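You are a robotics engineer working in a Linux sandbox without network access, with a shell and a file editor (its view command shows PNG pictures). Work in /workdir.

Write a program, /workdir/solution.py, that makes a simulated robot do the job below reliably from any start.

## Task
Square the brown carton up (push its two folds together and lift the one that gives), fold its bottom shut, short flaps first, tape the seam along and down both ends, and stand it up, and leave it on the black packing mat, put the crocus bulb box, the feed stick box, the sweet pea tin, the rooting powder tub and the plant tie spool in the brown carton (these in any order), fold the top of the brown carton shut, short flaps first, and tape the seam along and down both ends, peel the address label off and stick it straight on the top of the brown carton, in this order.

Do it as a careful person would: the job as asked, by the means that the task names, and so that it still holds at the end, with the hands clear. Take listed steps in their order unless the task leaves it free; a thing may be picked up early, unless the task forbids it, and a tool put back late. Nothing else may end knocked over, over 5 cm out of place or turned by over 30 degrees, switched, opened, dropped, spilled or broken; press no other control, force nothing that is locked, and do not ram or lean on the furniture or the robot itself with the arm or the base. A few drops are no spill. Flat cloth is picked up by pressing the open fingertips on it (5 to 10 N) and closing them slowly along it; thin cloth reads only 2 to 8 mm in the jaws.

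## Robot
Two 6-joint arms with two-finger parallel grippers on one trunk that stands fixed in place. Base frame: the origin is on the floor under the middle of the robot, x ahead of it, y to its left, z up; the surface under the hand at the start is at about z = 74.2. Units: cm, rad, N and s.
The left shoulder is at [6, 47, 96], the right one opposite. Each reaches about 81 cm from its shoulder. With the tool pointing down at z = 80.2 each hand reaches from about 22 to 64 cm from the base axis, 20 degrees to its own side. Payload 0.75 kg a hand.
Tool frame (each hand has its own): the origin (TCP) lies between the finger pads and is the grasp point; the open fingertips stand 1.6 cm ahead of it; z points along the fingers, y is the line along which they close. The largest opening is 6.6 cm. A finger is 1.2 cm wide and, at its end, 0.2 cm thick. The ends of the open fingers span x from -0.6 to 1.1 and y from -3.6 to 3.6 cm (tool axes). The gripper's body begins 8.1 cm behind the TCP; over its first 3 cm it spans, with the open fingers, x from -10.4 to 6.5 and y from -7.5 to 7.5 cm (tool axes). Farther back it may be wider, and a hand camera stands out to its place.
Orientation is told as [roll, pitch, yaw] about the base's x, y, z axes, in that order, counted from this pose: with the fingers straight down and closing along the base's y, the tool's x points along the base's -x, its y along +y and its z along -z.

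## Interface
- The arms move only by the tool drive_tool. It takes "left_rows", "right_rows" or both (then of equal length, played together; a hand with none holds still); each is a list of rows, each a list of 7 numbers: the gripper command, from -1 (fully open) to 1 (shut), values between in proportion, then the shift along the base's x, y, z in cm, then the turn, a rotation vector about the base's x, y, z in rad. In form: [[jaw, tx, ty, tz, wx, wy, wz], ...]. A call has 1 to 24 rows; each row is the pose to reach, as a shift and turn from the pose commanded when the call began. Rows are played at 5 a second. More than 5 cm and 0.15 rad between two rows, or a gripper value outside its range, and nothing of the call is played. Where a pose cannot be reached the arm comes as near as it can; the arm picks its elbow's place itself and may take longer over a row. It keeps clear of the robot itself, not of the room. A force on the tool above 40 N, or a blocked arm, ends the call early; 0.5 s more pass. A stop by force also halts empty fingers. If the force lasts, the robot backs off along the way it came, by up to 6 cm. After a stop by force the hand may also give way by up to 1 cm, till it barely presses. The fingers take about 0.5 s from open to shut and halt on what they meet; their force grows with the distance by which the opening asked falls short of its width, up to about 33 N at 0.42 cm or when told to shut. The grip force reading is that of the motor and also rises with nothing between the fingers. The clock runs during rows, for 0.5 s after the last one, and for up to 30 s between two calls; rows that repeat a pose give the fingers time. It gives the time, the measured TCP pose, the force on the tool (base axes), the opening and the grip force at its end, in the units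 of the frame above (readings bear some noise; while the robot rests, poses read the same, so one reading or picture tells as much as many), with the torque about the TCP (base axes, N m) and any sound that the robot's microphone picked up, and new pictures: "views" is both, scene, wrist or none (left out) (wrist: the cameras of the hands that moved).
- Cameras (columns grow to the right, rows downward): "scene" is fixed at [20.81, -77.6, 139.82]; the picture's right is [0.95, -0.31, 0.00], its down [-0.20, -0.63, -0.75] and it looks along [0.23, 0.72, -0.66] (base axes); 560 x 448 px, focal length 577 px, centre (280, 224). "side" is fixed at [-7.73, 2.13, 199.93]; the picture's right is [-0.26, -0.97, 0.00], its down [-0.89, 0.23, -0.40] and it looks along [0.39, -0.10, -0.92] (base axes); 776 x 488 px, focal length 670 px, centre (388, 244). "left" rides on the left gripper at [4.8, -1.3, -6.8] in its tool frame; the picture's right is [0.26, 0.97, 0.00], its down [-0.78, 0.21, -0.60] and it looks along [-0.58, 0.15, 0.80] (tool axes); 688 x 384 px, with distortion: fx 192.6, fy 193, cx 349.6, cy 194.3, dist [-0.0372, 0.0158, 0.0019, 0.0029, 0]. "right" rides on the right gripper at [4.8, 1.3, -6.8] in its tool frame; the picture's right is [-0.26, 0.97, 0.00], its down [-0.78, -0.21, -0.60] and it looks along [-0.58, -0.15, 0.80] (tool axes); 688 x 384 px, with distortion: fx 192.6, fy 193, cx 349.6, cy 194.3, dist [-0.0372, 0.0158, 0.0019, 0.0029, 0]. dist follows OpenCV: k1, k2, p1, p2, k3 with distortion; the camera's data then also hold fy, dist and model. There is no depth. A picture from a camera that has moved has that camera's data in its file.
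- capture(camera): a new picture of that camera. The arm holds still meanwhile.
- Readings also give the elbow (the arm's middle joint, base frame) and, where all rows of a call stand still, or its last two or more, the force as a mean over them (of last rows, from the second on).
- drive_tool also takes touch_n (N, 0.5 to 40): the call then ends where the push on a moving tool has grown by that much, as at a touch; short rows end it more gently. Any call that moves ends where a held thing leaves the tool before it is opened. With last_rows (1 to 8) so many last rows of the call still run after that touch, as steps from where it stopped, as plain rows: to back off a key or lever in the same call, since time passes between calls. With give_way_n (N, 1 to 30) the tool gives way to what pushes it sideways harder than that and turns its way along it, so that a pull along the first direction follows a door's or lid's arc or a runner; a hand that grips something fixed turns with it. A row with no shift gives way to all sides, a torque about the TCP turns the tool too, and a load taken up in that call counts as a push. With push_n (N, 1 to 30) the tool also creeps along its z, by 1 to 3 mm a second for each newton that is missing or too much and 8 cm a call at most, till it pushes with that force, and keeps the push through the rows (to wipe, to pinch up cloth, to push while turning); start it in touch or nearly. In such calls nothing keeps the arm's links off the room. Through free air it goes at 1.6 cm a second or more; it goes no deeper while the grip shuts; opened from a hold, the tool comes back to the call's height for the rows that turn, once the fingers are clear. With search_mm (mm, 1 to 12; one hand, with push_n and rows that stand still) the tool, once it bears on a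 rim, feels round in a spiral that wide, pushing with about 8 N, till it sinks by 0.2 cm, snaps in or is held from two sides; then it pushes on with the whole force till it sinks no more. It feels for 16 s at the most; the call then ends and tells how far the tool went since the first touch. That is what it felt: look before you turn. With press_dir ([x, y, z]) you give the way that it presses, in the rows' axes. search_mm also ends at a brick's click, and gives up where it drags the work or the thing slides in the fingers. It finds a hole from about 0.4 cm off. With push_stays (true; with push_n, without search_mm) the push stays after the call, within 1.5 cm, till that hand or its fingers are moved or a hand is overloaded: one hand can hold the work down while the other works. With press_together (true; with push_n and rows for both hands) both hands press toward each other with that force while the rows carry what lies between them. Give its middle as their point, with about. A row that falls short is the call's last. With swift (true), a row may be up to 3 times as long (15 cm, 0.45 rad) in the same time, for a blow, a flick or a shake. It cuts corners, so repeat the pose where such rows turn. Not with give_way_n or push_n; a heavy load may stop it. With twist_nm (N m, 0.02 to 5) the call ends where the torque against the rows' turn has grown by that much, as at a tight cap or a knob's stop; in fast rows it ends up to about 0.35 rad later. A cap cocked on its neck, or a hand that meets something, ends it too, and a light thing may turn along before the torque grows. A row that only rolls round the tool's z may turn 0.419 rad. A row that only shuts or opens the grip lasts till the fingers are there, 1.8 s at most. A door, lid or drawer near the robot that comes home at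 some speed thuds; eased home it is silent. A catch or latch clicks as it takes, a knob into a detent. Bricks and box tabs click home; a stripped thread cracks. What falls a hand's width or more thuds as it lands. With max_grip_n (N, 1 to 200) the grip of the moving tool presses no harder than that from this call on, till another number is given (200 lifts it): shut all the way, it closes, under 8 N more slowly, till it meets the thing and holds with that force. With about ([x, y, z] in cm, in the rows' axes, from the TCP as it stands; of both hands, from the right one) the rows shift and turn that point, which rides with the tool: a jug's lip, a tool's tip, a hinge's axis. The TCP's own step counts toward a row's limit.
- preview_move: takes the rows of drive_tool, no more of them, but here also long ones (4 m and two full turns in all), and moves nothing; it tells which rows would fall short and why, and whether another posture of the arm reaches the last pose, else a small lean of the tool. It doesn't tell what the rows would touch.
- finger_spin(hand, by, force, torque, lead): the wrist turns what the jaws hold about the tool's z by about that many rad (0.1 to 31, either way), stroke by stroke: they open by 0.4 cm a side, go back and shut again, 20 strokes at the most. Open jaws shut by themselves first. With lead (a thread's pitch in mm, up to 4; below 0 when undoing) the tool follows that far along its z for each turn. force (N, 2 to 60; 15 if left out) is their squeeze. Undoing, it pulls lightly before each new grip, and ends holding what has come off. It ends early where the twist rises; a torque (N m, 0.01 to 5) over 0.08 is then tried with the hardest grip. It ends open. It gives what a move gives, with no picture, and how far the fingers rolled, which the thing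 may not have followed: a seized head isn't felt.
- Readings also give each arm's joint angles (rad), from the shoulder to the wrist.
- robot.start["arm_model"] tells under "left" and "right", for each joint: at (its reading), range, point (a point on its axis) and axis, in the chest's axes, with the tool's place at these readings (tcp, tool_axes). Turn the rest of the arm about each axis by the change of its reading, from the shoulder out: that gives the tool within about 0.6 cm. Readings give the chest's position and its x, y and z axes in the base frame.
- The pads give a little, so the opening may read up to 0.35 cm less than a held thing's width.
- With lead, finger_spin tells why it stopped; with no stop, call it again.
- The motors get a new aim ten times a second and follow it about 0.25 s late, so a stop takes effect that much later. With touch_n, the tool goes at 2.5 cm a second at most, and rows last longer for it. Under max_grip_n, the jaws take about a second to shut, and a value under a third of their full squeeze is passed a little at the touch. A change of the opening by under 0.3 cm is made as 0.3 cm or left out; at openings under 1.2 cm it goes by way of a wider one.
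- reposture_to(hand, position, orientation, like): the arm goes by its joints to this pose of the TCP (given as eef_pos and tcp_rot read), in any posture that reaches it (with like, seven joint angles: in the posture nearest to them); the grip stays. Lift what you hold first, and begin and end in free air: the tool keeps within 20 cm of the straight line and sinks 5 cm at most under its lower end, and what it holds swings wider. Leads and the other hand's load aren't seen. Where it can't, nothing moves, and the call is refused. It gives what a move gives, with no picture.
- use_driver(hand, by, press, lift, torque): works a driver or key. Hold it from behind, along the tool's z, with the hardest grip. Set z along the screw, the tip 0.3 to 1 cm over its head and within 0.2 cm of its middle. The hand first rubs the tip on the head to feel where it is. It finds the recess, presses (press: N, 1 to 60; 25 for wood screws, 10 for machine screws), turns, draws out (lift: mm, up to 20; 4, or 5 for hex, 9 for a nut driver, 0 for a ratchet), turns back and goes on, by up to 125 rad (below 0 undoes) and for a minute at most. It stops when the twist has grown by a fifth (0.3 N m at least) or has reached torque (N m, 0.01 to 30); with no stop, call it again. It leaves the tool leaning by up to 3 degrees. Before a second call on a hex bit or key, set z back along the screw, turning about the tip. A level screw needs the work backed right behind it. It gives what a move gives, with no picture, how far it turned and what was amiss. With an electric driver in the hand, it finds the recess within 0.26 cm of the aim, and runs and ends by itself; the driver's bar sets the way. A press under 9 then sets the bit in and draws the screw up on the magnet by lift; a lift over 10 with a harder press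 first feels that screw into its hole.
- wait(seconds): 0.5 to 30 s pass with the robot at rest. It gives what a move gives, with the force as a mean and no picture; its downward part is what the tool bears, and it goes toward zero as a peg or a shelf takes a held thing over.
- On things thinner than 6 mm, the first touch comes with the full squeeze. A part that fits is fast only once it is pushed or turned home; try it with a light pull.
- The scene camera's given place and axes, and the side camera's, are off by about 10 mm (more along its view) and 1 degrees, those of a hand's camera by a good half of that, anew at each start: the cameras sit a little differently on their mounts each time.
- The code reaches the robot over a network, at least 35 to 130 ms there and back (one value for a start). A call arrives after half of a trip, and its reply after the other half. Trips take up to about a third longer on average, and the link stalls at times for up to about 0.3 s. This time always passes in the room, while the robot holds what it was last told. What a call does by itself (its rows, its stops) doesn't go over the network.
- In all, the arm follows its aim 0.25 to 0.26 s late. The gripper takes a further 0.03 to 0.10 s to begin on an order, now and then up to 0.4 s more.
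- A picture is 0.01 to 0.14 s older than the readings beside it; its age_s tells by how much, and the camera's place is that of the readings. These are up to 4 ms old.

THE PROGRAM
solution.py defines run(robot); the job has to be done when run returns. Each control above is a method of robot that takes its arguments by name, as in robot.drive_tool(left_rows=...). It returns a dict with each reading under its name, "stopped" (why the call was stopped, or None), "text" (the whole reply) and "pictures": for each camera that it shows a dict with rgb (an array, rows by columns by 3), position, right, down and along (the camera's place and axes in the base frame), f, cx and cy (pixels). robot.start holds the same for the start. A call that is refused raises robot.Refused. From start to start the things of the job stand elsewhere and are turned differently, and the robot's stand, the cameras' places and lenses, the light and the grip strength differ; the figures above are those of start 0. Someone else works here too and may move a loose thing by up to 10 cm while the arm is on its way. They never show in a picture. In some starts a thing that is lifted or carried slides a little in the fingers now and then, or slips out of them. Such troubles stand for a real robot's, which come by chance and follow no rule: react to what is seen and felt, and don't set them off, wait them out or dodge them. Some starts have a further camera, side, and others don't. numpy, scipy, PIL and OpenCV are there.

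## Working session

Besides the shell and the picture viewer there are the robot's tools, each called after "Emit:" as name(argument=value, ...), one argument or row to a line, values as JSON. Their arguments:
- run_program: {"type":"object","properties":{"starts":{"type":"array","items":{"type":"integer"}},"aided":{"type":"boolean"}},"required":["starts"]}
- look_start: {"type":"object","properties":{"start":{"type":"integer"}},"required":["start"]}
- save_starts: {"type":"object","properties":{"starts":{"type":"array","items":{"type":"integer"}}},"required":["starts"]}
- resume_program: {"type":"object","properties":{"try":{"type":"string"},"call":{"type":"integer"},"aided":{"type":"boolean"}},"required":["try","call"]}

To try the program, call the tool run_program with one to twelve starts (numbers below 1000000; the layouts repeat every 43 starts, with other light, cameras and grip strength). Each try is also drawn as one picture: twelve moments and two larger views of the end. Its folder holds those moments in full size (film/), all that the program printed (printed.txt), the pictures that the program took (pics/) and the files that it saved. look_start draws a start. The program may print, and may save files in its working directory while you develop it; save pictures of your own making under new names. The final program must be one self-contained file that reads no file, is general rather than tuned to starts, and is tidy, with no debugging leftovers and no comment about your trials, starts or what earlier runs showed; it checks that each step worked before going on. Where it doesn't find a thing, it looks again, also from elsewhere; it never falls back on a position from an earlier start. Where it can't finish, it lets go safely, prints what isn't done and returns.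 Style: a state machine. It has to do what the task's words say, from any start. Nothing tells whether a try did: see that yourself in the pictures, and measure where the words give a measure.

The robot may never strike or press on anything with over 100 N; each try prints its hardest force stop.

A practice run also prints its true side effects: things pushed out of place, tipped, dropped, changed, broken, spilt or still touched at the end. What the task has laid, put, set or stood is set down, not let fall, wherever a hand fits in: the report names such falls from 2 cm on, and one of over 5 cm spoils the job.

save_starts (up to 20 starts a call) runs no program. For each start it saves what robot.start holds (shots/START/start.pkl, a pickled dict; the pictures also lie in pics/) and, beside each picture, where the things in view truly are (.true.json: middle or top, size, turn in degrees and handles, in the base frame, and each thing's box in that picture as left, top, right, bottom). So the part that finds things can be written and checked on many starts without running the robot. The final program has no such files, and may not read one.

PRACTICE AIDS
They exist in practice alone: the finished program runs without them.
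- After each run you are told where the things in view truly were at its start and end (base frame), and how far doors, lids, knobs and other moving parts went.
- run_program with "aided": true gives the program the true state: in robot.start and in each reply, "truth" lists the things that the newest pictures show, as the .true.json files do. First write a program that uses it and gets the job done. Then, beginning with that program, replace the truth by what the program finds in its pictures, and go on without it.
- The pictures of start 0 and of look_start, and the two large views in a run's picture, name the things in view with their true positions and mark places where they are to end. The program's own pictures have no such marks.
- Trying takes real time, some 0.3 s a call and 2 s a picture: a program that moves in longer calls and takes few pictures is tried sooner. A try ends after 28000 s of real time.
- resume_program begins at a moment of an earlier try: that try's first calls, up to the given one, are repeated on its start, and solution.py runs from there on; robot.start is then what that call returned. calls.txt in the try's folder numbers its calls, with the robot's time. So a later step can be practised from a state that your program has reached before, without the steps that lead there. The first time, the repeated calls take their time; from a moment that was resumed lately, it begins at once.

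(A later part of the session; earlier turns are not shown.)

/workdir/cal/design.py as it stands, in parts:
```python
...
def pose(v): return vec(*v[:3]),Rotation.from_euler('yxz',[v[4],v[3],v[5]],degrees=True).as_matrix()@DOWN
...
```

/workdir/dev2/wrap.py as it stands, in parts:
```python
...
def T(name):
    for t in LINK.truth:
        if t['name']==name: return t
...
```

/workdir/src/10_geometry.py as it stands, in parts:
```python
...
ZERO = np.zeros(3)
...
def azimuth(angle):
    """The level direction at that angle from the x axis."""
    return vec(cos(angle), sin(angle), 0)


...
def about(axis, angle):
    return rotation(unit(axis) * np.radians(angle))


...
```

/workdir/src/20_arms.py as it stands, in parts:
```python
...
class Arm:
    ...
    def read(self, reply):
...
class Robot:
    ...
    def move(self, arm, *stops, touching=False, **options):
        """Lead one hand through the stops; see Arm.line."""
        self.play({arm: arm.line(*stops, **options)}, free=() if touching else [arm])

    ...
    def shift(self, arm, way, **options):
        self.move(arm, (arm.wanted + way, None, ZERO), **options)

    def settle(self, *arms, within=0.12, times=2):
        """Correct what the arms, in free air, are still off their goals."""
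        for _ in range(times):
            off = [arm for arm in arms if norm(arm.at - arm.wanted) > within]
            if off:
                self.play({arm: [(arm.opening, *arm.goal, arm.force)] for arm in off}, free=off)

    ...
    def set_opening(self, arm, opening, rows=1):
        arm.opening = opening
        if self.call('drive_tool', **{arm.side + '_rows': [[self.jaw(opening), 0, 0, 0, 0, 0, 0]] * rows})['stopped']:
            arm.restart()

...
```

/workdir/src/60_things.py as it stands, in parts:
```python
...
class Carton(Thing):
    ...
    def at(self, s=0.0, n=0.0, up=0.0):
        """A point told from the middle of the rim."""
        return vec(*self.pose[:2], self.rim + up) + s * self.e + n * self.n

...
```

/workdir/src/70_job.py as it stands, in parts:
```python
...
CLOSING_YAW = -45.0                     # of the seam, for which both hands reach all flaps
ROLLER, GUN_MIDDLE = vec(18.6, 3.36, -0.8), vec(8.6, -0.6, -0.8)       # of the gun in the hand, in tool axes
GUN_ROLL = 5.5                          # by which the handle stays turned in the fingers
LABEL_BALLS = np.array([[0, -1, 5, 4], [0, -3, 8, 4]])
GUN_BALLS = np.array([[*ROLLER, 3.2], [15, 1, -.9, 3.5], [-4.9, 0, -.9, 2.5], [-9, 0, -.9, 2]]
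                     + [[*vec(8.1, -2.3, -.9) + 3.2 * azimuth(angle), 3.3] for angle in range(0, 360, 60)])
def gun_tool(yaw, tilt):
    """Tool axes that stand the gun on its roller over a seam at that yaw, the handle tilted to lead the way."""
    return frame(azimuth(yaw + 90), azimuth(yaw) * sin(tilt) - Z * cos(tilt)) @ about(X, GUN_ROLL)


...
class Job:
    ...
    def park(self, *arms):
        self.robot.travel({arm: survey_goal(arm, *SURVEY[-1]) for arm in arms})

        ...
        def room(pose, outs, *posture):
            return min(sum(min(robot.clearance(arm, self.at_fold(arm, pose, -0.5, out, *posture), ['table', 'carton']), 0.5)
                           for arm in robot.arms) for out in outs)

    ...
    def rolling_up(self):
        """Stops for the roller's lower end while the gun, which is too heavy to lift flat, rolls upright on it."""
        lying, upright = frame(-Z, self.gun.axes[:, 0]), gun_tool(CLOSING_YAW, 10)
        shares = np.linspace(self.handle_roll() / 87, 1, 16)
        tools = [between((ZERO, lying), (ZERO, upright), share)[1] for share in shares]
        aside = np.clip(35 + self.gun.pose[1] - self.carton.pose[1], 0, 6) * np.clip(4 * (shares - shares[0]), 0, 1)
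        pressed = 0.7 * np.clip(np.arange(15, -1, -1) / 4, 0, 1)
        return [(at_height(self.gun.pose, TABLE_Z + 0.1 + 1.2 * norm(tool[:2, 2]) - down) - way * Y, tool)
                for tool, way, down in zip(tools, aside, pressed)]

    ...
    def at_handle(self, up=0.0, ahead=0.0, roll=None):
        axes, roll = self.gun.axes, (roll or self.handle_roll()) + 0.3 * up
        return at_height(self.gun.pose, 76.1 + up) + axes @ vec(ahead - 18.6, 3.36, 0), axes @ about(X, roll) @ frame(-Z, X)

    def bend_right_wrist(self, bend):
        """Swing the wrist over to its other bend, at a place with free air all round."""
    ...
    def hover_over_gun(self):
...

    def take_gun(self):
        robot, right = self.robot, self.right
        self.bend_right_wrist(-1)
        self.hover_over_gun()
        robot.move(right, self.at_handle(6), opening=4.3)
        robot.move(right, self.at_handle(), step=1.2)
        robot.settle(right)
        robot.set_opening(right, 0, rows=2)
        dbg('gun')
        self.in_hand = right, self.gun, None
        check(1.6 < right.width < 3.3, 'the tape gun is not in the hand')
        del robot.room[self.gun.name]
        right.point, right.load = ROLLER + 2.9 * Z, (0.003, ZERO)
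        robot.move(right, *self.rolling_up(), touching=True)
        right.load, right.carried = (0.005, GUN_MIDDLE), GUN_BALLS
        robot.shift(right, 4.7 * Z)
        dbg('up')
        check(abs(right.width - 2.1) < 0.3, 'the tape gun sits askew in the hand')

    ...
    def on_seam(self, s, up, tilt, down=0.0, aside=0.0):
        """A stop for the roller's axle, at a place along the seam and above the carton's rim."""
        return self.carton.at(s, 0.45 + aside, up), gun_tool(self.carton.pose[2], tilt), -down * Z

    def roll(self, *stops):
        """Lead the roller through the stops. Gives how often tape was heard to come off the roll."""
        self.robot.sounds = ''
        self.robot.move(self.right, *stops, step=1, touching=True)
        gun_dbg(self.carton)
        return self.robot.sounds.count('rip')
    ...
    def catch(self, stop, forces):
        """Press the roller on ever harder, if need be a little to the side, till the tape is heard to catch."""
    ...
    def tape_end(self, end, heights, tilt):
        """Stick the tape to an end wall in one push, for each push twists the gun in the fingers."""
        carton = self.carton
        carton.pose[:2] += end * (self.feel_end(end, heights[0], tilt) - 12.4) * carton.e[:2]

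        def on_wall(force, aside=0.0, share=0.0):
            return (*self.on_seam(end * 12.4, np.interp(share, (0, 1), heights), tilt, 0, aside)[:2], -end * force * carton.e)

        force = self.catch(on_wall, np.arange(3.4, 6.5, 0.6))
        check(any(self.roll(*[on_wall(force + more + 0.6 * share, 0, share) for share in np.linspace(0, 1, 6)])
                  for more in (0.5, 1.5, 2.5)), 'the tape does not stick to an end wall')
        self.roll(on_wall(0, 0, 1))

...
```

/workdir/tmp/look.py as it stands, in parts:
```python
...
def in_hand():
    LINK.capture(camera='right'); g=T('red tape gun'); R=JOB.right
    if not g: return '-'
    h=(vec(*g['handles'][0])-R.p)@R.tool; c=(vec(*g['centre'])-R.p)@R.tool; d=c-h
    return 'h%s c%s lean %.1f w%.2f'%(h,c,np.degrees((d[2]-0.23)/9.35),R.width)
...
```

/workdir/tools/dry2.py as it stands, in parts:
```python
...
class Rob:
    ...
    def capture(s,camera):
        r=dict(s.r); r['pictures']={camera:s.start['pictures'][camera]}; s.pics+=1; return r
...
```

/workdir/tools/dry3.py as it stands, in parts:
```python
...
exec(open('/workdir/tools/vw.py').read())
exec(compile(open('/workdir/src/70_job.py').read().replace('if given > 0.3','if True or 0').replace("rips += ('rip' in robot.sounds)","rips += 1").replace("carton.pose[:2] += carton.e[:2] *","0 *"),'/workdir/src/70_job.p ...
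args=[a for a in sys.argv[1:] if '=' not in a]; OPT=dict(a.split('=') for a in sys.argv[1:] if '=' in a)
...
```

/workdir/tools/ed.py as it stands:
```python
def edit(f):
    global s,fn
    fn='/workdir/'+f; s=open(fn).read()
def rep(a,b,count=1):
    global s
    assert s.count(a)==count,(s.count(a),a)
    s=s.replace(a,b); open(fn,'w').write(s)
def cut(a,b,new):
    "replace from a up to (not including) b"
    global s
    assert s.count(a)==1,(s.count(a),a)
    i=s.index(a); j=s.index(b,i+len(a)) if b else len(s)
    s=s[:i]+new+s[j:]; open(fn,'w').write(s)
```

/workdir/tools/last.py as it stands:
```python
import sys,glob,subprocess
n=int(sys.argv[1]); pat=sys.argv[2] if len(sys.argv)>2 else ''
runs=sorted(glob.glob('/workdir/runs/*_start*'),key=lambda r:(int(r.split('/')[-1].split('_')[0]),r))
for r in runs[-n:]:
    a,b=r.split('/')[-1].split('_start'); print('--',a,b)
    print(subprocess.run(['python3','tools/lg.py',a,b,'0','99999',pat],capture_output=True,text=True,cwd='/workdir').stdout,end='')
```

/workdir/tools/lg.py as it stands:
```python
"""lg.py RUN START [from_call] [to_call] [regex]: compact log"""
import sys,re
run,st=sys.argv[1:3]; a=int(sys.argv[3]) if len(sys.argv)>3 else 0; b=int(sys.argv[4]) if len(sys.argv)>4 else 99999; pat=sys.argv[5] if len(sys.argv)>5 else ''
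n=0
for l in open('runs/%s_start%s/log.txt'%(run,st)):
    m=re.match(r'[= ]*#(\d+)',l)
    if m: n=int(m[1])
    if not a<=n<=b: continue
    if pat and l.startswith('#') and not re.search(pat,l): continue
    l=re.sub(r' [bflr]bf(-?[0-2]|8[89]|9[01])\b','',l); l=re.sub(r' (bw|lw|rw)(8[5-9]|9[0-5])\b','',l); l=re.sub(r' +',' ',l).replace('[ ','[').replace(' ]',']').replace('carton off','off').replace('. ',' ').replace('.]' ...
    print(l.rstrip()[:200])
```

```bash
cd /workdir && cat > tmp/e.py <<'E'
exec(open('tools/ed.py').read()); edit('src/70_job.py')
rep('''        """A stop for the roller's axle, at a place along the seam and above the carton's rim."""
        return self.carton.at(s, 0.45 + aside, up), gun_tool(self.carton.pose[2], tilt), -down * Z
''','''        """A stop for the roller's axle, at a place along the seam and above the carton's rim.

        On its way over the top the gun swivels a little in the fingers; the hand makes up for that at the far end.
        """
        swivel = np.interp(tilt, (36, 58), (0, 2))
        return (self.carton.at(s, 0.45 + aside + swivel / 4, up),
                gun_tool(self.carton.pose[2], tilt) @ about(Y, -swivel), -down * Z)
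''')
rep("force = self.catch(on_wall, np.arange(3.4, 6.5, 0.6))","force = self.catch(on_wall, np.arange(3.4, 6.5, 0.6)) if end > 0 else 3.5")
E
python3 tmp/e.py; ./mk -r 172 'seal:*' FIRST=x_seal SIDE=1 tmp/look.py; grep -h "gripper_force" /dev/null
```

```text
172_start45 211; 172_start49 145; 172_start49 488; 172_start51 146; 172_start51 496; 172_start55 169; 172_start55 516; 172_start57 161; 172_start59 162; 172_start59 584; 172_start60 152; 172_start61 177; 172_start61 518; 172_start62 162; 172_start63 163; 172_start63 571; 172_start64 195; 172_start64 585; 172_start65 171; 172_start65 515; 
```

Emit:
resume_program(
  try="172_start64",
  call=585,
  aided=true,
)

```text
start 64: the program ran to its end; ended at 1108 s after 85 calls; force stops 0; side effects: sw gun is still touched; picture: runs/178_start64/film.png
truly, at the start (base frame, cm): brown carton middle [38.5, 0.5, 74.4], turned -90.0 degrees; black packing mat top [38.5, -7.0, 74.2], turned 90.0 degrees; crocus bulb box middle [33.4, 27.2, 76.0], turned -89.0 degrees; brown carton inside top [34.0, 0.5, 82.0], turned -90.0 degrees; feed stick box middle [42.5, 24.8, 75.2], turned -70.0 degrees; sweet pea tin middle [54.4, 19.2, 75.1], turned -37.0 degrees; rooting powder tub middle [56.6, 27.4, 76.0], turned -85.0 degrees; plant tie spool middle [56.5, 3.4, 76.0], turned 29.0 degrees; address label middle [61.5, -17.0, 81.5], turned -90.0 degrees; brown carton back bottom flap middle [29.6, -14.5, 75.3], turned to 0.0 degrees (shut 90.0, open 0.0); brown carton back wall middle [38.5, -14.5, 75.3], turned to 178.0 degrees (shut 90.0, open 0.0); brown carton left wall middle [38.5, 4.0, 75.0], turned to 2.0 degrees (shut 90.0, open 0.0); brown carton left bottom flap middle [30.0,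 4.0, 75.0], turned to 0.0 degrees (shut 90.0, open 0.0); brown carton left top flap middle [47.0, 4.0, 75.0], turned to 0.0 degrees (shut 90.0, open 0.0); brown carton front bottom flap middle [29.6, 0.5, 74.4], turned to 0.0 degrees (shut 90.0, open 0.0); brown carton back top flap middle [47.4, -14.5, 75.3], turned to 0.0 degrees (shut 90.0, open 0.0)
truly, at the end (base frame, cm): brown carton middle [31.9, -16.3, 79.4], turned 133.0 degrees; address label middle [61.5, -17.0, 81.5], turned -90.0 degrees; red tape gun middle [56.7, -32.5, 105.2], turned 128.0 degrees; brown carton right wall middle [29.7, -2.7, 79.4], turned to 87.4 degrees (shut 90.0, open 0.0); brown carton right top flap middle [32.4, -5.4, 84.0], turned to 92.0 degrees (shut 90.0, open 0.0); brown carton back top flap middle [39.9, -8.0, 84.5], turned to 90.4 degrees (shut 90.0, open 0.0); brown carton back wall middle [42.7, -5.4, 79.4], turned to 92.6 degrees (shut 90.0, open 0.0); brown carton front top flap middle [34.7, -13.7, 84.5], turned to 90.4 degrees (shut 90.0, open 0.0); brown carton left top flap middle [42.2, -16.4, 83.8], turned to 95.0 degrees (shut 90.0, open 0.0); label feeder middle [64.1, -17.0, 77.7], turned -90.0 degrees
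truly, parts that move: brown carton back bottom flap turns from 90 (shut) to 0 (open) degrees: 0 at the start, 0 to 90 on the way, 90 at the end; brown carton back wall turns from 90 (shut) to 0 (open) degrees: 178 at the start, 92.6 to 178 on the way, 92.6 at the end; brown carton left wall turns from 90 (shut) to 0 (open) degrees: 2 at the start, 2 to 87.4 on the way, 87.4 at the end; brown carton left bottom flap turns from 90 (shut) to 0 (open) degrees: 0 at the start, 0 to 89.8 on the way, 89.7 at the end; brown carton left top flap turns from 90 (shut) to 0 (open) degrees: 0 at the start, 0 to 95.1 on the way, 95 at the end; brown carton front bottom flap turns from 90 (shut) to 0 (open) degrees: 0 at the start, 0 to 90.1 on the way, 90 at the end; brown carton back top flap turns from 90 (shut) to 0 (open) degrees: 0 at the start, -38.1 to 90.4 on the way, 90.4 at the end; brown carton front top flap turns from 90 (shut) to 0 (open) degrees: -37.4 at the start, -37.4 to 90.4 on the way, 90.4 at the end
14:12:12 end #670 t1108 real 111
```

Emit:
resume_program(
  try="172_start57",
  call=161,
  aided=true,
)

```text
start 57: the program ran to its end; ended at 359 s after 76 calls; force stops 0; side effects: sw gun is still touched; picture: runs/179_start57/film.png
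truly, at the start (base frame, cm): brown carton middle [43.5, -9.5, 74.4], turned -90.0 degrees; black packing mat top [43.5, -17.0, 74.2], turned 90.0 degrees; crocus bulb box middle [32.5, 18.8, 76.0], turned -115.0 degrees; brown carton inside top [39.0, -9.5, 82.0], turned -90.0 degrees; feed stick box middle [45.0, 12.5, 75.2], turned -87.0 degrees; sweet pea tin middle [53.0, 8.1, 75.2], turned -117.0 degrees; rooting powder tub middle [64.0, -10.7, 76.0], turned -69.0 degrees; plant tie spool middle [61.9, 14.8, 76.0], turned -19.0 degrees; address label middle [66.5, -27.0, 81.5], turned -90.0 degrees; brown carton left bottom flap middle [35.0, -6.0, 75.0], turned to 0.0 degrees (shut 90.0, open 0.0); brown carton left wall middle [43.5, -6.0, 75.0], turned to 2.0 degrees (shut 90.0, open 0.0); brown carton front bottom flap middle [34.6, -9.5, 74.4], turned to 0.0 degrees (shut 90.0, open 0.0); brown carton back bottom flap middle [34.6, -24.5, 75.3], turned to 0.0 degrees (shut 90.0, open 0.0); brown carton back wall middle [43.5, -24.5, 75.3], turned to 178.0 degrees (shut 90.0, open 0.0); brown carton right bottom flap middle [35.0, -28.0, 74.6], turned to -0.0 degrees (shut 90.0, open 0.0); brown carton left top flap middle [52.0, -6.0, 75.0], turned to 0.0 degrees (shut 90.0, open 0.0)
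truly, at the end (base frame, cm): brown carton middle [45.0, -5.4, 86.8], turned 138.0 degrees; crocus bulb box middle [33.7, 29.2, 76.0], turned -32.0 degrees; brown carton inside top [39.8, -11.1, 91.3], turned 138.0 degrees; feed stick box middle [45.0, 12.5, 75.2], turned -87.0 degrees; sweet pea tin middle [53.0, 8.1, 75.2], turned -117.0 degrees; rooting powder tub middle [55.1, 19.7, 76.0], turned -6.0 degrees; plant tie spool middle [61.9, 14.8, 76.0], turned -19.0 degrees; address label middle [66.5, -27.0, 81.5], turned -90.0 degrees; red tape gun middle [61.3, -31.2, 112.4], turned 98.0 degrees; brown carton right wall middle [31.3, -3.3, 86.8], turned to 87.6 degrees (shut 90.0, open 0.0); brown carton right bottom flap middle [34.1, -6.0, 91.3], turned to 93.8 degrees (shut 90.0, open 0.0); brown carton right top flap middle [31.4, -3.3, 78.4], turned to -0.0 degrees (shut 90.0, open 0.0); brown carton back bottom flap middle [36.8, -13.5, 91.9], turned to 90.4 degrees (shut 90.0, open 0.0); brown carton front bottom flap middle [42.4, -8.2, 91.9], turned to 90.3 degrees (shut 90.0, open 0.0); brown carton back wall middle [34.2, -16.3, 86.8], turned to 92.4 degrees (shut 90.0, open 0.0); brown carton left bottom flap middle [45.2, -15.7, 91.4], turned to 91.6 degrees (shut 90.0, open 0.0)
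truly, parts that move: brown carton left bottom flap turns from 90 (shut) to 0 (open) degrees: 0 at the start, 0 to 91.7 on the way, 91.6 at the end; brown carton left wall turns from 90 (shut) to 0 (open) degrees: 2 at the start, 2 to 87.6 on the way, 87.5 at the end; brown carton front bottom flap turns from 90 (shut) to 0 (open) degrees: 0 at the start, 0 to 90.4 on the way, 90.3 at the end; brown carton back bottom flap turns from 90 (shut) to 0 (open) degrees: 0 at the start, -1.4 to 90.5 on the way, 90.4 at the end; brown carton back wall turns from 90 (shut) to 0 (open) degrees: 178 at the start, 92.4 to 178 on the way, 92.4 at the end; brown carton right bottom flap turns from 90 (shut) to 0 (open) degrees: -0 at the start, -0 to 94.2 on the way, 93.8 at the end; brown carton left top flap turns from 90 (shut) to 0 (open) degrees: 0 at the start, 0 to 0 on the way, 0 at the end; brown carton right wall turns from 90 (shut) to 0 (open) degrees: 87.4 at the start, 87.4 to 87.6 on the way, 87.6 at the end
14:14:38 FAILED the tape does not catch
 end #237 t358 real 73
```

```bash
cd /workdir && python3 tools/last.py 2 'rel \[-|lags' | grep -v "heard rr"
```

```text
-- 178 64
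== #585 t973 r0 x_seal
 #588 MOVED brown carton by [-0.7 -0.9 0 1 0] in seal>fold_long_flaps
#lags 11.499999999999995 [-1 0 -1 0 0 -1 0 3 6]
 #631 heard rip
 #633 heard rip
 #640 heard rip
 #642 heard rip
#647 [-8.8 0.4 1.5] rel [-8.1 -0.2 1.3 26.2 0.8] F [4 -4 4] w2.08 off [0.2 0 0.3]
 #650 heard rip
#651 [-14.7 0.9 -0.7] rel [-14.1 0.6 -0.4 62 -1.3] F [7 -5 -1] w2.08 off [0.2 0 0.3]
#lags 12.699999999999998 [-3 -1 2 4 7]
 #658 heard rip
#659 [-12.4 0.8 -3.2] rel [-12.8 0.4 -3.5 62.2 -1.8] F [1 -4 0] w2.11 off [1 0 0.3]
#661 [-12.5 0.9 -3.6] rel [-12.9 0.3 -3.8 61.5 -1.3] F [6 -4 0] w2.11 off [1 0 0.3]
 #662 heard snap
#664 [-21.8 0.1 3.9] rel [-22.5 -0.3 3.5 23.4 1.3] F [-8 5 -7] w2.10 off [1 0 0.3]
end #670 t1108 real 111
-- 179 57
== #161 t264 r0 x_seal
#lags 12.099999999999996 [-2 -2 -2 -3 -2 1 3]
 #206 heard rip
 #210 heard rip
 #223 heard snap, rip
FAILED the tape does not catch
 #234 heard snap
end #237 t358 real 73
```

```bash
cd /workdir && python3 tools/lg.py 179 57 178 240 | cut -c1-130; python3 tools/lg.py 178 64 604 648 | cut -c1-130
```

```text
#178 see tape gun [62 -50.7 4.1] q1.7 moved 0.0 None
#183 gun l[0 0.2 0.5] F[0 0 20] w6.6 r[0 -0.1 -0] F[2 1 1] w2.2 _[44.7 -5.7 86.8] y138 t90 rbf93 rtf0
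#186 up l[0 0.2 0.5] F[0 0 20] w6.6 r[-0.3 0 -0.8] F[1 -1 -8] w2.2 _[44.7 -5.7 86.8] y138 t90 rbf93 rtf0
#186 inhand h[-4.7 0.2 -0.3] c[4.7 -1.6 0.1] lean 0.8 w2.17 roll 10.5
#187 tilt -50 67 l[0 0.2 0.5] F[0 0 20] w6.6 r[-0.3 0 -0.8] F[1 -1 -8] w2.2 _[44.7 -5.7 86.8] y138 t90 rbf93 rtf0
#190 inhand h[-4.1 0.3 -0.4] c[5.2 -1.5 -0.2] lean -0.4 w2.17
#lags 12.099999999999996 [-2 -2 -2 -3 -2 1 3]
#201 [12.1 0.2 -3.4] rel [12.3 0.1 -4.3 -49.3 -0.3] F [-2 -2 -5] w2.20 off [-0.6 0 1.8]
#203 [12.1 0.3 -3.4] rel [12.2 0 -4 -50 0.1] F [0 -3 -4] w2.20 off [-0.6 0 1.8]
#205 [12.1 0.2 -3.2] rel [12.4 0 -4.3 -49 0.1] F [-2 -4 -5] w2.20 off [-0.6 0 1.8]
 #206 heard rip
#207 [12 0.2 -3.1] rel [12.3 0.3 -4.2 -48.9 -0.7] F [1 -3 -4] w2.20 off [-0.6 0 1.8]
#209 [11.8 0.3 0.1] rel [12.3 0.3 -1.4 -48.2 -0.3] F [4 -1 -10] w2.23 off [-0.6 0 1.8]
 #210 heard rip
#211 [11.5 0.2 0.2] rel [12.3 0.7 -1.9 -46.5 -1.5] F [3 0 -10] w2.26 off [-0.6 0 1.8]
#213 [12.4 0.2 0.1] rel [13.3 0.6 -2 -45.1 -1.9] F [-1 -1 -9] w2.26 off [-0.6 0 1.8]
#216 [9.2 0.4 2.3] rel [9.8 2.7 1.5 -8.7 -8.1] F [1 1 0] w2.17 off [-0.6 0 1.8]
#218 [9.4 0.7 2] rel [9.4 2.5 1.3 -9.6 -7.2] F [3 1 8] w2.20 off [-0.6 0 1.8]
#220 [8.9 0.5 2] rel [8.9 2.3 1.4 -10.9 -6.9] F [0 0 -3] w2.20 off [-0.6 0 1.8]
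#222 [9.6 -0.9 1.7] rel [9 0.9 1.3 -11.8 -6.9] F [3 5 5] w2.23 off [-0.6 0 1.8]
 #223 heard snap, rip
#224 [9.3 -1.1 1.7] rel [8.5 1 1.4 -13.1 -7.3] F [-1 1 -4] w2.23 off [-0.6 0 1.8]
#226 [9.8 1.6 1.5] rel [8.7 1.4 1.4 -12.7 -0.9] F [-1 -6 2] w2.26 off [-0.6 0 1.8]
#228 [9.4 1.8 1.8] rel [8.8 2.4 1.4 -11.8 -3.4] F [-3 -5 -5] w2.23 off [-0.6 0 1.8]
FAILED the tape does not catch
 #234 heard snap
end #237 t358 real 73
#606 gun l[0.5 0.1 0.2] F[0 2 14] w6.6 r[0 0 0] F[1 0 5] w2.1 _[31.9 -16.3 79.4] y133 t90 btf90 ftf90 ltf95 rtf92
#609 up l[0.4 0.1 0.2] F[-1 1 13] w6.6 r[-0.3 -0.3 -0.5] F[-2 1 -9] w2.1 _[31.9 -16.3 79.4] y133 t90 btf90 ftf90 ltf95 rtf92
#609 inhand h[-4.4 -0.1 -1.2] c[4.9 -2.1 -1] lean -0.2 w2.08 roll 10.5
#610 tilt -50 61 l[0.4 0.1 0.2] F[-1 1 13] w6.6 r[-0.3 -0.3 -0.5] F[-2 1 -9] w2.1 _[31.9 -16.3 79.4] y133 t90 btf90 ftf90 ltf95 rt
#613 inhand h[-4.5 -0.1 -1.1] c[4.8 -2.1 -0.8] lean 0.4 w2.08
#lags 11.499999999999995 [-1 0 -1 0 0 -1 0 3 6]
#626 [12.3 0.3 -3.4] rel [12.5 -0.2 -4.5 -47.9 -0.3] F [-1 -3 -4] w2.08 off [0.2 0 0.3]
#628 [12.3 0.3 -3.4] rel [12.5 -0.2 -4.5 -47.9 -0.3] F [1 -3 -5] w2.08 off [0.2 0 0.3]
#630 [12.3 0.4 -3.3] rel [12.3 -0.2 -4.2 -49 -0.3] F [0 -4 -3] w2.08 off [0.2 0 0.3]
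 #631 heard rip
#632 [12.3 0.3 -3.2] rel [12.3 -0.2 -4.2 -49 -0.3] F [2 -3 -5] w2.08 off [0.2 0 0.3]
 #633 heard rip
#634 [12.2 0.1 0] rel [12.4 -0.6 -1.3 -48.3 0.1] F [9 6 -10] w2.10 off [0.2 0 0.3]
#636 [12.2 0.1 -0] rel [12.4 -0.6 -1.3 -48.3 0.1] F [5 6 -10] w2.10 off [0.2 0 0.3]
#639 [9.4 0.4 2.3] rel [9.8 -0.1 1.7 -8.5 -0.9] F [2 1 2] w2.08 off [0.2 0 0.3]
 #640 heard rip
#641 [9.7 0.4 1.8] rel [9.9 -0.1 1.2 -8.5 -0.9] F [1 0 7] w2.08 off [0.2 0 0.3]
 #642 heard rip
#643 [3.6 0.3 1.7] rel [3.9 -0.3 1.1 -3 0.1] F [2 2 5] w2.08 off [0.2 0 0.3]
 #646 heard rrrrip
#647 [-8.8 0.4 1.5] rel [-8.1 -0.2 1.3 26.2 0.8] F [4 -4 4] w2.08 off [0.2 0 0.3]
```

```bash
cd /workdir && cp src/70_job.py tmp/70_before_regrip.py && cat > tmp/x9.py <<'E'
def x_regrip(self):
    robot,right=self.robot,self.right
    self.attempt=0
    self.park(self.left)
    self.bend_right_wrist(-1)
    self.hover_over_gun()
    robot.move(right, self.at_handle(6), opening=4.3)
    robot.move(right, self.at_handle(), step=1.2)
    robot.settle(right)
    robot.set_opening(right, 0, rows=2)
    self.in_hand = right, self.gun, None
    del robot.room[self.gun.name]
    right.point, right.load = ROLLER + 2.9 * Z, (0.003, ZERO)
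    stops=self.rolling_up()
    robot.move(right, *stops, touching=True)
    def show(tag):
        s=in_hand(); g=T('red tape gun'); print('#%d'%LINK.n,tag,s,g and (g['yaw'],g['tilt'],g['foot_top_z']),'grip',right.grip,'off',right.at-right.wanted); LINK.capture(camera='scene')
    show('up')
    robot.move(right,(stops[-1][0],gun_tool(CLOSING_YAW,21)),touching=True,step=1)
    show('balanced')
    for d in (0,1,1,0.7):
        robot.set_opening(right,3.0,rows=2)
        right.load=(0,ZERO)
        robot.move(right,(right.wanted+d*azimuth(CLOSING_YAW+90),),step=0.5,touching=True)
        show('loose')
        robot.set_opening(right,0,rows=3)
        show('shut %.1f'%d)
    return 'done'
E
./mk -r 172 'seal:*' FIRST=x_regrip SIDE=1 tmp/look.py tmp/x9.py
```

```text
172_start45 211; 172_start49 145; 172_start49 488; 172_start51 146; 172_start51 496; 172_start55 169; 172_start55 516; 172_start57 161; 172_start59 162; 172_start59 584; 172_start60 152; 172_start61 177; 172_start61 518; 172_start62 162; 172_start63 163; 172_start63 571; 172_start64 195; 172_start64 585; 172_start65 171; 172_start65 515; 
```

Emit:
resume_program(
  try="172_start57",
  call=161,
  aided=true,
)

```text
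start 57: the program ran to its end; ended at 305 s after 43 calls; force stops 0; side effects: sw gun is still touched; picture: runs/180_start57/film.png
truly, at the start (base frame, cm): brown carton middle [43.5, -9.5, 74.4], turned -90.0 degrees; black packing mat top [43.5, -17.0, 74.2], turned 90.0 degrees; crocus bulb box middle [32.5, 18.8, 76.0], turned -115.0 degrees; brown carton inside top [39.0, -9.5, 82.0], turned -90.0 degrees; feed stick box middle [45.0, 12.5, 75.2], turned -87.0 degrees; sweet pea tin middle [53.0, 8.1, 75.2], turned -117.0 degrees; rooting powder tub middle [64.0, -10.7, 76.0], turned -69.0 degrees; plant tie spool middle [61.9, 14.8, 76.0], turned -19.0 degrees; address label middle [66.5, -27.0, 81.5], turned -90.0 degrees; brown carton left bottom flap middle [35.0, -6.0, 75.0], turned to 0.0 degrees (shut 90.0, open 0.0); brown carton left wall middle [43.5, -6.0, 75.0], turned to 2.0 degrees (shut 90.0, open 0.0); brown carton front bottom flap middle [34.6, -9.5, 74.4], turned to 0.0 degrees (shut 90.0, open 0.0); brown carton back bottom flap middle [34.6, -24.5, 75.3], turned to 0.0 degrees (shut 90.0, open 0.0); brown carton back wall middle [43.5, -24.5, 75.3], turned to 178.0 degrees (shut 90.0, open 0.0); brown carton right bottom flap middle [35.0, -28.0, 74.6], turned to -0.0 degrees (shut 90.0, open 0.0); brown carton left top flap middle [52.0, -6.0, 75.0], turned to 0.0 degrees (shut 90.0, open 0.0)
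truly, at the end (base frame, cm): brown carton middle [45.3, -5.3, 86.8], turned 137.0 degrees; black packing mat top [43.5, -17.0, 74.2], turned 90.0 degrees; crocus bulb box middle [33.7, 29.2, 76.0], turned -32.0 degrees; brown carton inside top [40.1, -10.9, 91.3], turned 137.0 degrees; feed stick box middle [45.0, 12.5, 75.2], turned -87.0 degrees; sweet pea tin middle [53.0, 8.1, 75.2], turned -117.0 degrees; rooting powder tub middle [55.1, 19.7, 76.0], turned -6.0 degrees; plant tie spool middle [61.9, 14.8, 76.0], turned -19.0 degrees; address label middle [66.5, -27.0, 81.5], turned -90.0 degrees; red tape gun middle [60.7, -51.0, 90.2], turned -56.0 degrees; label feeder middle [69.1, -27.0, 77.7], turned -90.0 degrees; brown carton left wall middle [48.1, -18.3, 86.8], turned to 87.4 degrees (shut 90.0, open 0.0); brown carton left bottom flap middle [45.4, -15.6, 91.4], turned to 91.7 degrees (shut 90.0, open 0.0); brown carton left top flap middle [48.1, -18.3, 78.4], turned to 0.0 degrees (shut 90.0, open 0.0); hanging planter middle [62.0, 31.0, 121.1], turned 90.0 degrees; terracotta windowsill pot middle [60.0, -84.0, 79.0], turned -75.0 degrees
truly, parts that move: brown carton left bottom flap turns from 90 (shut) to 0 (open) degrees: 0 at the start, 0 to 91.7 on the way, 91.7 at the end; brown carton left wall turns from 90 (shut) to 0 (open) degrees: 2 at the start, 2 to 87.4 on the way, 87.4 at the end; brown carton front bottom flap turns from 90 (shut) to 0 (open) degrees: 0 at the start, 0 to 0.3 on the way, 0.3 at the end; brown carton back bottom flap turns from 90 (shut) to 0 (open) degrees: 0 at the start, -1.4 to 0 on the way, -1.4 at the end; brown carton back wall turns from 90 (shut) to 0 (open) degrees: 178 at the start, 92.6 to 178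 on the way, 92.6 at the end; brown carton right bottom flap turns from 90 (shut) to 0 (open) degrees: -0 at the start, -0 to 94.2 on the way, 94.2 at the end; brown carton left top flap turns from 90 (shut) to 0 (open) degrees: 0 at the start, 0 to 0 on the way, 0 at the end; brown carton right wall turns from 90 (shut) to 0 (open) degrees: 87.4 at the start, 87.4 to 87.4 on the way, 87.4 at the end
14:17:05 end #204 t305 real 28
```

```bash
cd /workdir && python3 tools/last.py 1 ; ls runs/180_start57/pics | grep png | tr '\n' ' '
```

```text
-- 180 57
== #161 t264 r0 x_regrip
#166 see tape gun [61.9 -50.7 4.2] q1.7 moved 0.0 None
#172 up h[-4.5 0.3 -0.2] c[4.7 -1.5 0.2] lean 1.0 w2.17 (-37.0, 91, [73.8, 106.3]) grip 21.8 off [0.2 -0.2 0.3]
#175 balanced h[-4.6 0.2 -0.3] c[4.7 -1.5 0] lean 0.3 w2.17 (-43.0, 90, [73.6, 106.8]) grip 21.8 off [0.2 0.3 0.3]
#179 loose h[-4.8 -0.3 -0.2] c[4.6 -1.9 0.2] lean 0.7 w2.98 (-43.0, 90, [73.7, 106.8]) grip 0.3 off [-0.1 0.3 -0]
#182 shut 0.0 h[-4.8 0.4 0.1] c[4.5 -1.5 0] lean -1.6 w2.23 (-46.0, 90, [73.6, 106.8]) grip 21.7 off [-0.1 0.4 0]
#186 loose h[-4.9 -0.2 -0.3] c[4.6 -1.9 -0.4] lean -2.4 w3.01 (-50.0, 89, [73.6, 106.9]) grip 0.1 off [0 0.1 0]
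#189 shut 1.0 h[-4.7 0.4 -0.5] c[4.6 -1.5 -0.7] lean -2.8 w2.01 (-49.0, 89, [73.6, 106.8]) grip 22.0 off [0.2 0.2 0.2]
#193 loose h[-4.7 -0.3 -0.9] c[4.6 -2.1 -1.2] lean -3.2 w3.01 (-52.0, 88, [73.6, 106.9]) grip 0.5 off [0 0.1 0]
#196 shut 1.0 h[-4.8 0.1 -1] c[4.6 -1.8 -1.2] lean -3.1 w2.39 (-53.0, 88, [73.6, 106.9]) grip 22.4 off [0.1 0.1 0.1]
#200 loose h[-4.8 -0.3 -1] c[4.5 -2.1 -1.4] lean -4.3 w3.01 (-56.0, 86, [73.5, 107.0]) grip 0.2 off [0 0.1 -0]
#203 shut 0.7 h[-4.7 0.4 -0.9] c[4.6 -1.6 -1.4] lean -4.5 w1.89 (-56.0, 86, [73.5, 107.0]) grip 21.6 off [0.3 0.1 0.2]
end #204 t305 real 28
190_side.png 195_right.png 202_right.png 203_scene.png 205_right.png 206_scene.png 209_right.png 210_scene.png 212_right.png 213_scene.png 216_right.png 217_scene.png 219_right.png 220_scene.png 223_right.png 224_scene.png 226_right.png 227_scene.png 230_right.png 231_scene.png 233_right.png 234_scene.png 
```

```bash
cd /workdir && python3 -c "
import cv2,numpy as np
I=[cv2.imread('runs/180_start57/pics/%d_right.png'%k)[:,100:560] for k in (205,209,212,219,226,233)]
cv2.imwrite('tmp/a.png',np.vstack([np.hstack(I[:3]),np.hstack(I[3:])]))"
```

```text
(no output)
```

View /workdir/tmp/a.png

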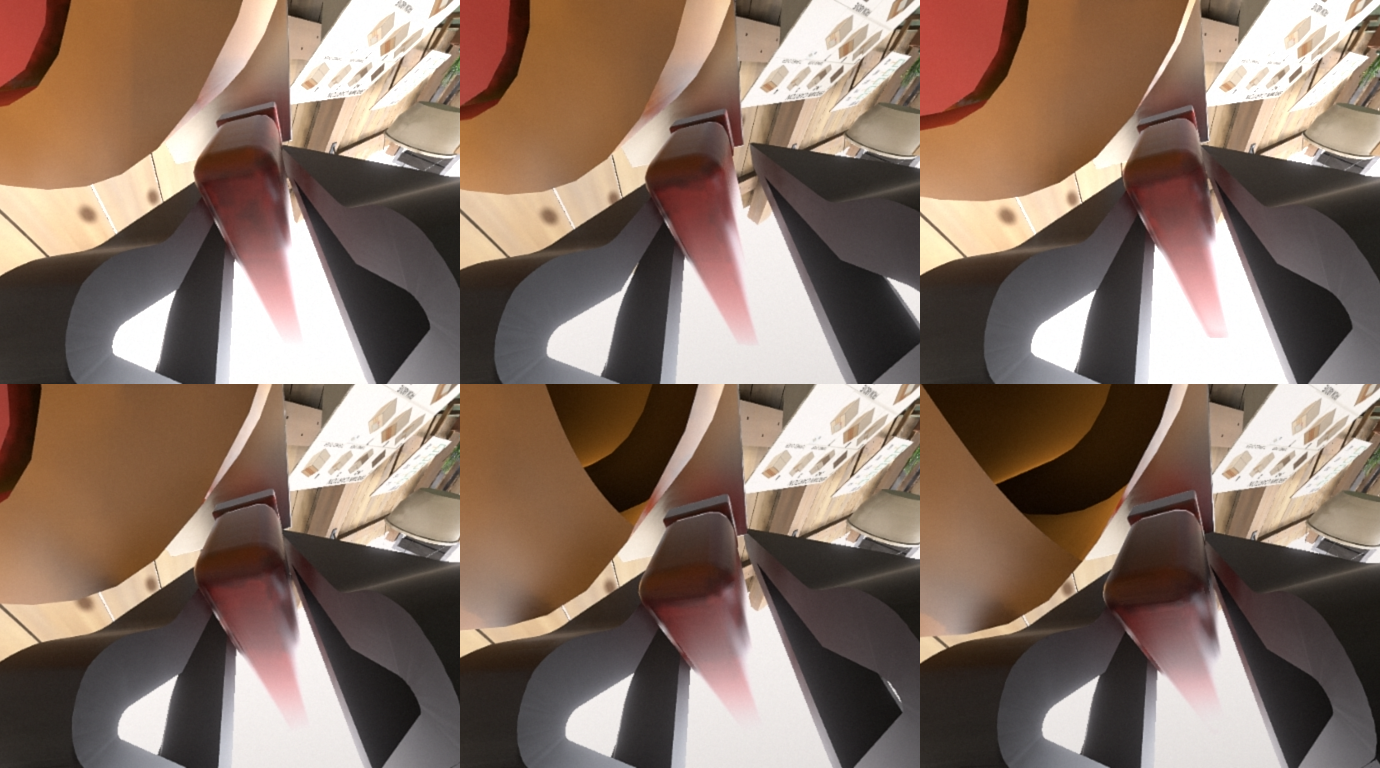

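```bash
cd /workdir && cat > tmp/x9.py <<'E'
def x_regrip(self):
    robot,right=self.robot,self.right
    self.attempt=0
    self.park(self.left)
    self.bend_right_wrist(-1)
    self.hover_over_gun()
    robot.move(right, self.at_handle(6), opening=4.3)
    robot.move(right, self.at_handle(), step=1.2)
    robot.settle(right)
    robot.set_opening(right, 0, rows=2)
    self.in_hand = right, self.gun, None
    del robot.room[self.gun.name]
    right.point, right.load = ROLLER + 2.9 * Z, (0.003, ZERO)
    stops=self.rolling_up()
    robot.move(right, *stops, touching=True)
    def show(tag):
        s=in_hand(); g=T('red tape gun'); print('#%d'%LINK.n,tag,s,g and (g['yaw'],g['tilt'],g['foot_top_z']),'grip',right.grip,'off',right.at-right.wanted)
    show('up')
    robot.move(right,(stops[-1][0],gun_tool(CLOSING_YAW,24)),touching=True,step=1)
    show('balanced')
    right.point=ROLLER*[1,0,1]
    for d in (-5.5,0,0,0):
        robot.set_opening(right,2.7,rows=1)
        right.load=(0.001,ZERO)
        if d: robot.move(right,(None,right.goal[1]@about(X,d)),step=0.5,touching=True)
        show('loose')
        robot.set_opening(right,0,rows=2)
        show('shut %.1f'%d)
    right.load=(0.005,GUN_MIDDLE)
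    robot.shift(right,8*Z)
    show('lifted')
    right.point=ROLLER
    for t in (60,-30):
        robot.move(right,(right.wanted+3*Z,gun_tool(CLOSING_YAW,t)@about(X,-5.5)))
        show('tilt %d'%t)
    return 'done'
E
./mk -r 172 'seal:*' FIRST=x_regrip SIDE=1 tmp/look.py tmp/x9.py >/dev/null
```

```text
(no output)
```

Emit:
resume_program(
  try="172_start57",
  call=161,
  aided=true,
)

```text
start 57: the program ran to its end; ended at 310 s after 38 calls; force stops 0; side effects: sw gun is still touched; picture: runs/181_start57/film.png
truly, at the start (base frame, cm): brown carton middle [43.5, -9.5, 74.4], turned -90.0 degrees; black packing mat top [43.5, -17.0, 74.2], turned 90.0 degrees; crocus bulb box middle [32.5, 18.8, 76.0], turned -115.0 degrees; brown carton inside top [39.0, -9.5, 82.0], turned -90.0 degrees; feed stick box middle [45.0, 12.5, 75.2], turned -87.0 degrees; sweet pea tin middle [53.0, 8.1, 75.2], turned -117.0 degrees; rooting powder tub middle [64.0, -10.7, 76.0], turned -69.0 degrees; plant tie spool middle [61.9, 14.8, 76.0], turned -19.0 degrees; address label middle [66.5, -27.0, 81.5], turned -90.0 degrees; brown carton left bottom flap middle [35.0, -6.0, 75.0], turned to 0.0 degrees (shut 90.0, open 0.0); brown carton left wall middle [43.5, -6.0, 75.0], turned to 2.0 degrees (shut 90.0, open 0.0); brown carton front bottom flap middle [34.6, -9.5, 74.4], turned to 0.0 degrees (shut 90.0, open 0.0); brown carton back bottom flap middle [34.6, -24.5, 75.3], turned to 0.0 degrees (shut 90.0, open 0.0); brown carton back wall middle [43.5, -24.5, 75.3], turned to 178.0 degrees (shut 90.0, open 0.0); brown carton right bottom flap middle [35.0, -28.0, 74.6], turned to -0.0 degrees (shut 90.0, open 0.0); brown carton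 left top flap middle [52.0, -6.0, 75.0], turned to 0.0 degrees (shut 90.0, open 0.0)
truly, at the end (base frame, cm): brown carton middle [45.3, -5.3, 86.8], turned 137.0 degrees; black packing mat top [43.5, -17.0, 74.2], turned 90.0 degrees; crocus bulb box middle [33.7, 29.2, 76.0], turned -32.0 degrees; brown carton inside top [40.1, -10.9, 91.3], turned 137.0 degrees; feed stick box middle [45.0, 12.5, 75.2], turned -87.0 degrees; sweet pea tin middle [53.0, 8.1, 75.2], turned -117.0 degrees; rooting powder tub middle [55.1, 19.7, 76.0], turned -6.0 degrees; plant tie spool middle [61.9, 14.8, 76.0], turned -19.0 degrees; address label middle [66.5, -27.0, 81.5], turned -90.0 degrees; red tape gun middle [67.8, -60.0, 98.5], turned 135.0 degrees; terracotta windowsill pot middle [60.0, -84.0, 79.0], turned -75.0 degrees; hanging planter middle [62.0, 31.0, 121.1], turned 90.0 degrees; tube plug middle [54.6, 54.4, 74.7], turned -90.0 degrees; cream windowsill pot middle [46.0, -84.0, 79.0], turned -75.0 degrees; label feeder middle [69.1, -27.0, 77.7], turned -90.0 degrees
truly, parts that move: brown carton left bottom flap turns from 90 (shut) to 0 (open) degrees: 0 at the start, 0 to 91.7 on the way, 91.7 at the end; brown carton left wall turns from 90 (shut) to 0 (open) degrees: 2 at the start, 2 to 87.4 on the way, 87.4 at the end; brown carton front bottom flap turns from 90 (shut) to 0 (open) degrees: 0 at the start, 0 to 0.3 on the way, 0.3 at the end; brown carton back bottom flap turns from 90 (shut) to 0 (open) degrees: 0 at the start, -1.4 to 0 on the way, -1.4 at the end; brown carton back wall turns from 90 (shut) to 0 (open) degrees: 178 at the start, 92.6 to 178 on the way, 92.6 at the end; brown carton right bottom flap turns from 90 (shut) to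 0 (open) degrees: -0 at the start, -0 to 94.2 on the way, 94.2 at the end; brown carton left top flap turns from 90 (shut) to 0 (open) degrees: 0 at the start, 0 to 0 on the way, 0 at the end; brown carton right wall turns from 90 (shut) to 0 (open) degrees: 87.4 at the start, 87.4 to 87.4 on the way, 87.4 at the end
14:18:46 end #199 t310 real 29
```

```bash
cd /workdir && python3 tools/last.py 1
```

```text
-- 181 57
== #161 t264 r0 x_regrip
#166 see tape gun [62 -50.7 4.2] q1.7 moved 0.0 None
#174 up h[-4.5 0.3 -0.6] c[4.8 -1.5 0] lean 2.3 w2.08 (-34.0, 92, [73.8, 106.4]) grip 21.8 off [0.1 -0.2 0.4]
#176 balanced h[-4.6 0.2 -0.4] c[4.7 -1.6 -0.1] lean 0.6 w2.08 (-41.0, 91, [73.6, 106.8]) grip 21.8 off [0.2 0.3 0.4]
#179 loose h[-4.8 0.1 -0] c[4.5 -1.6 0.1] lean -0.3 w2.70 (-43.0, 90, [73.6, 106.7]) grip 0.1 off [0 0 0.2]
#181 shut -5.5 h[-4.7 0.4 -0.1] c[4.6 -1.6 0.1] lean -0.4 w2.17 (-43.0, 90, [73.6, 106.7]) grip 22.5 off [0.1 0 0.2]
#183 loose h[-4.7 0 -0.1] c[4.6 -1.7 0.1] lean -0.4 w2.67 (-43.0, 90, [73.6, 106.7]) grip 0.0 off [0.1 0 0.2]
#185 shut 0.0 h[-4.6 0.3 -0.1] c[4.7 -1.5 0.1] lean 0.0 w2.17 (-42.0, 90, [73.6, 106.7]) grip 21.9 off [0.1 0 0.2]
#187 loose h[-4.7 0.6 -0.1] c[4.6 -1.4 0.1] lean 0.0 w2.67 (-42.0, 90, [73.6, 106.6]) grip 0.0 off [0.1 0 0.2]
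#189 shut 0.0 h[-4.7 0.3 -0] c[4.7 -1.5 0.1] lean -0.4 w2.17 (-42.0, 90, [73.6, 106.7]) grip 22.0 off [0.1 0 0.2]
#191 loose h[-4.8 0.6 -0] c[4.6 -1.4 0] lean -0.9 w2.67 (-43.0, 90, [73.6, 106.7]) grip 0.1 off [0.1 0 0.2]
#193 shut 0.0 h[-4.7 0.3 -0] c[4.6 -1.5 0] lean -0.9 w2.17 (-43.0, 90, [73.6, 106.7]) grip 22.2 off [0.1 0 0.2]
#195 lifted h[-4.7 0.3 -0.2] c[4.7 -1.5 0] lean -0.3 w2.17 (-44.0, 90, [80.6, 113.8]) grip 22.0 off [-0.3 0.1 -0.7]
#197 tilt 60 h[-4.8 0.1 -0.3] c[4.5 -1.6 -0.2] lean -0.8 w2.17 (-44.0, 89, [83.9, 110.4]) grip 22.1 off [-0.1 0.4 -0.5]
#199 tilt -30 h[-4.4 0.3 0.1] c[5 -1.5 0.2] lean -0.8 w2.17 (135.0, 91, [82.1, 114.9]) grip 21.7 off [-0.2 -0.2 0]
end #199 t310 real 29
```

```bash
cd /workdir && cat > tmp/e.py <<'E'
exec(open('tools/ed.py').read()); edit('src/70_job.py')
rep('''        """A stop for the roller's axle, at a place along the seam and above the carton's rim.

        On its way over the top the gun swivels a little in the fingers; the hand makes up for that at the far end.
        """
        swivel = np.interp(tilt, (36, 58), (0, 2))
        return (self.carton.at(s, 0.45 + aside + swivel / 4, up),
                gun_tool(self.carton.pose[2], tilt) @ about(Y, -swivel), -down * Z)
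''','''        """A stop for the roller's axle, at a place along the seam and above the carton's rim."""
        return self.carton.at(s, 0.45 + aside, up), gun_tool(self.carton.pose[2], tilt), -down * Z
''')
rep("GUN_ROLL = 5.5                          # by which the handle stays turned in the fingers\n","GUN_ROLL = 0\n")
rep("gun_tool(CLOSING_YAW, 10)","gun_tool(CLOSING_YAW, 24) @ about(X, 5)")
rep('''        right.load, right.carried = (0.005, GUN_MIDDLE), GUN_BALLS
        robot.shift(right, 4.7 * Z)
''','''        self.regrip(0, DEPTH)
        right.load, right.carried = (0.005, GUN_MIDDLE), GUN_BALLS
        robot.shift(right, 4.7 * Z)
''')
rep('''    def take_gun(self):''','''    def regrip(self, roll, deeper):
        """Loosen the fingers on the gun, which stands balanced on its roller, and seat its handle anew."""
        robot, right = self.robot, self.right
        robot.set_opening(right, 2.9)
        right.point, right.load = ROLLER * [1, 0, 1], (0.001, ZERO)
        robot.move(right, (right.wanted + deeper * azimuth(CLOSING_YAW + 90), gun_tool(CLOSING_YAW, 24) @ about(X, roll)), step=0.5, touching=True)
        robot.set_opening(right, 0, rows=2)
        right.point = ROLLER + 2.9 * Z

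    def take_gun(self):''')
E
python3 tmp/e.py; ./mk -r 172 'seal:*' FIRST=x_seal SIDE=1 DEPTH=0 tmp/look.py >/dev/null
```

```text
(no output)
```

Emit:
resume_program(
  try="172_start57",
  call=161,
  aided=true,
)

```text
start 57: the program ran to its end; ended at 362 s after 80 calls; force stops 0; side effects: sw gun is still touched; picture: runs/182_start57/film.png
truly, at the start (base frame, cm): brown carton middle [43.5, -9.5, 74.4], turned -90.0 degrees; black packing mat top [43.5, -17.0, 74.2], turned 90.0 degrees; crocus bulb box middle [32.5, 18.8, 76.0], turned -115.0 degrees; brown carton inside top [39.0, -9.5, 82.0], turned -90.0 degrees; feed stick box middle [45.0, 12.5, 75.2], turned -87.0 degrees; sweet pea tin middle [53.0, 8.1, 75.2], turned -117.0 degrees; rooting powder tub middle [64.0, -10.7, 76.0], turned -69.0 degrees; plant tie spool middle [61.9, 14.8, 76.0], turned -19.0 degrees; address label middle [66.5, -27.0, 81.5], turned -90.0 degrees; brown carton left bottom flap middle [35.0, -6.0, 75.0], turned to 0.0 degrees (shut 90.0, open 0.0); brown carton left wall middle [43.5, -6.0, 75.0], turned to 2.0 degrees (shut 90.0, open 0.0); brown carton front bottom flap middle [34.6, -9.5, 74.4], turned to 0.0 degrees (shut 90.0, open 0.0); brown carton back bottom flap middle [34.6, -24.5, 75.3], turned to 0.0 degrees (shut 90.0, open 0.0); brown carton back wall middle [43.5, -24.5, 75.3], turned to 178.0 degrees (shut 90.0, open 0.0); brown carton right bottom flap middle [35.0, -28.0, 74.6], turned to -0.0 degrees (shut 90.0, open 0.0); brown carton left top flap middle [52.0, -6.0, 75.0], turned to 0.0 degrees (shut 90.0, open 0.0)
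truly, at the end (base frame, cm): brown carton middle [44.9, -5.6, 86.8], turned 138.0 degrees; crocus bulb box middle [33.7, 29.2, 76.0], turned -32.0 degrees; brown carton inside top [39.7, -11.2, 91.3], turned 138.0 degrees; feed stick box middle [45.0, 12.5, 75.2], turned -87.0 degrees; sweet pea tin middle [53.0, 8.1, 75.2], turned -117.0 degrees; rooting powder tub middle [55.1, 19.7, 76.0], turned -6.0 degrees; plant tie spool middle [61.9, 14.8, 76.0], turned -19.0 degrees; address label middle [66.5, -27.0, 81.5], turned -90.0 degrees; red tape gun middle [61.5, -31.0, 112.5], turned 100.0 degrees; brown carton right wall middle [31.2, -3.5, 86.8], turned to 87.4 degrees (shut 90.0, open 0.0); brown carton right bottom flap middle [33.9, -6.1, 91.3], turned to 93.8 degrees (shut 90.0, open 0.0); brown carton front bottom flap middle [42.8, -7.8, 94.2], turned to 53.3 degrees (shut 90.0, open 0.0); brown carton back bottom flap middle [36.1, -14.2, 94.2], turned to 53.3 degrees (shut 90.0, open 0.0); brown carton right top flap middle [31.2, -3.4, 78.4], turned to -0.0 degrees (shut 90.0, open 0.0); brown carton back wall middle [34.0, -16.4, 86.8], turned to 92.6 degrees (shut 90.0, open 0.0); brown carton left bottom flap middle [45.0, -15.9, 91.4], turned to 91.6 degrees (shut 90.0, open 0.0)
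truly, parts that move: brown carton left bottom flap turns from 90 (shut) to 0 (open) degrees: 0 at the start, 0 to 91.7 on the way, 91.6 at the end; brown carton left wall turns from 90 (shut) to 0 (open) degrees: 2 at the start, 2 to 87.6 on the way, 87.6 at the end; brown carton front bottom flap turns from 90 (shut) to 0 (open) degrees: 0 at the start, 0 to 90.4 on the way, 53.3 at the end; brown carton back bottom flap turns from 90 (shut) to 0 (open) degrees: 0 at the start, -1.4 to 90.5 on the way, 53.3 at the end; brown carton back wall turns from 90 (shut) to 0 (open) degrees: 178 at the start, 92.3 to 178 on the way, 92.6 at the end; brown carton right bottom flap turns from 90 (shut) to 0 (open) degrees: -0 at the start, -0 to 94.4 on the way, 93.8 at the end; brown carton left top flap turns from 90 (shut) to 0 (open) degrees: 0 at the start, 0 to 0 on the way, 0 at the end; brown carton right wall turns from 90 (shut) to 0 (open) degrees: 87.4 at the start, 87.4 to 87.7 on the way, 87.4 at the end
14:20:06 FAILED the tape does not catch
 end #241 t362 real 75
```

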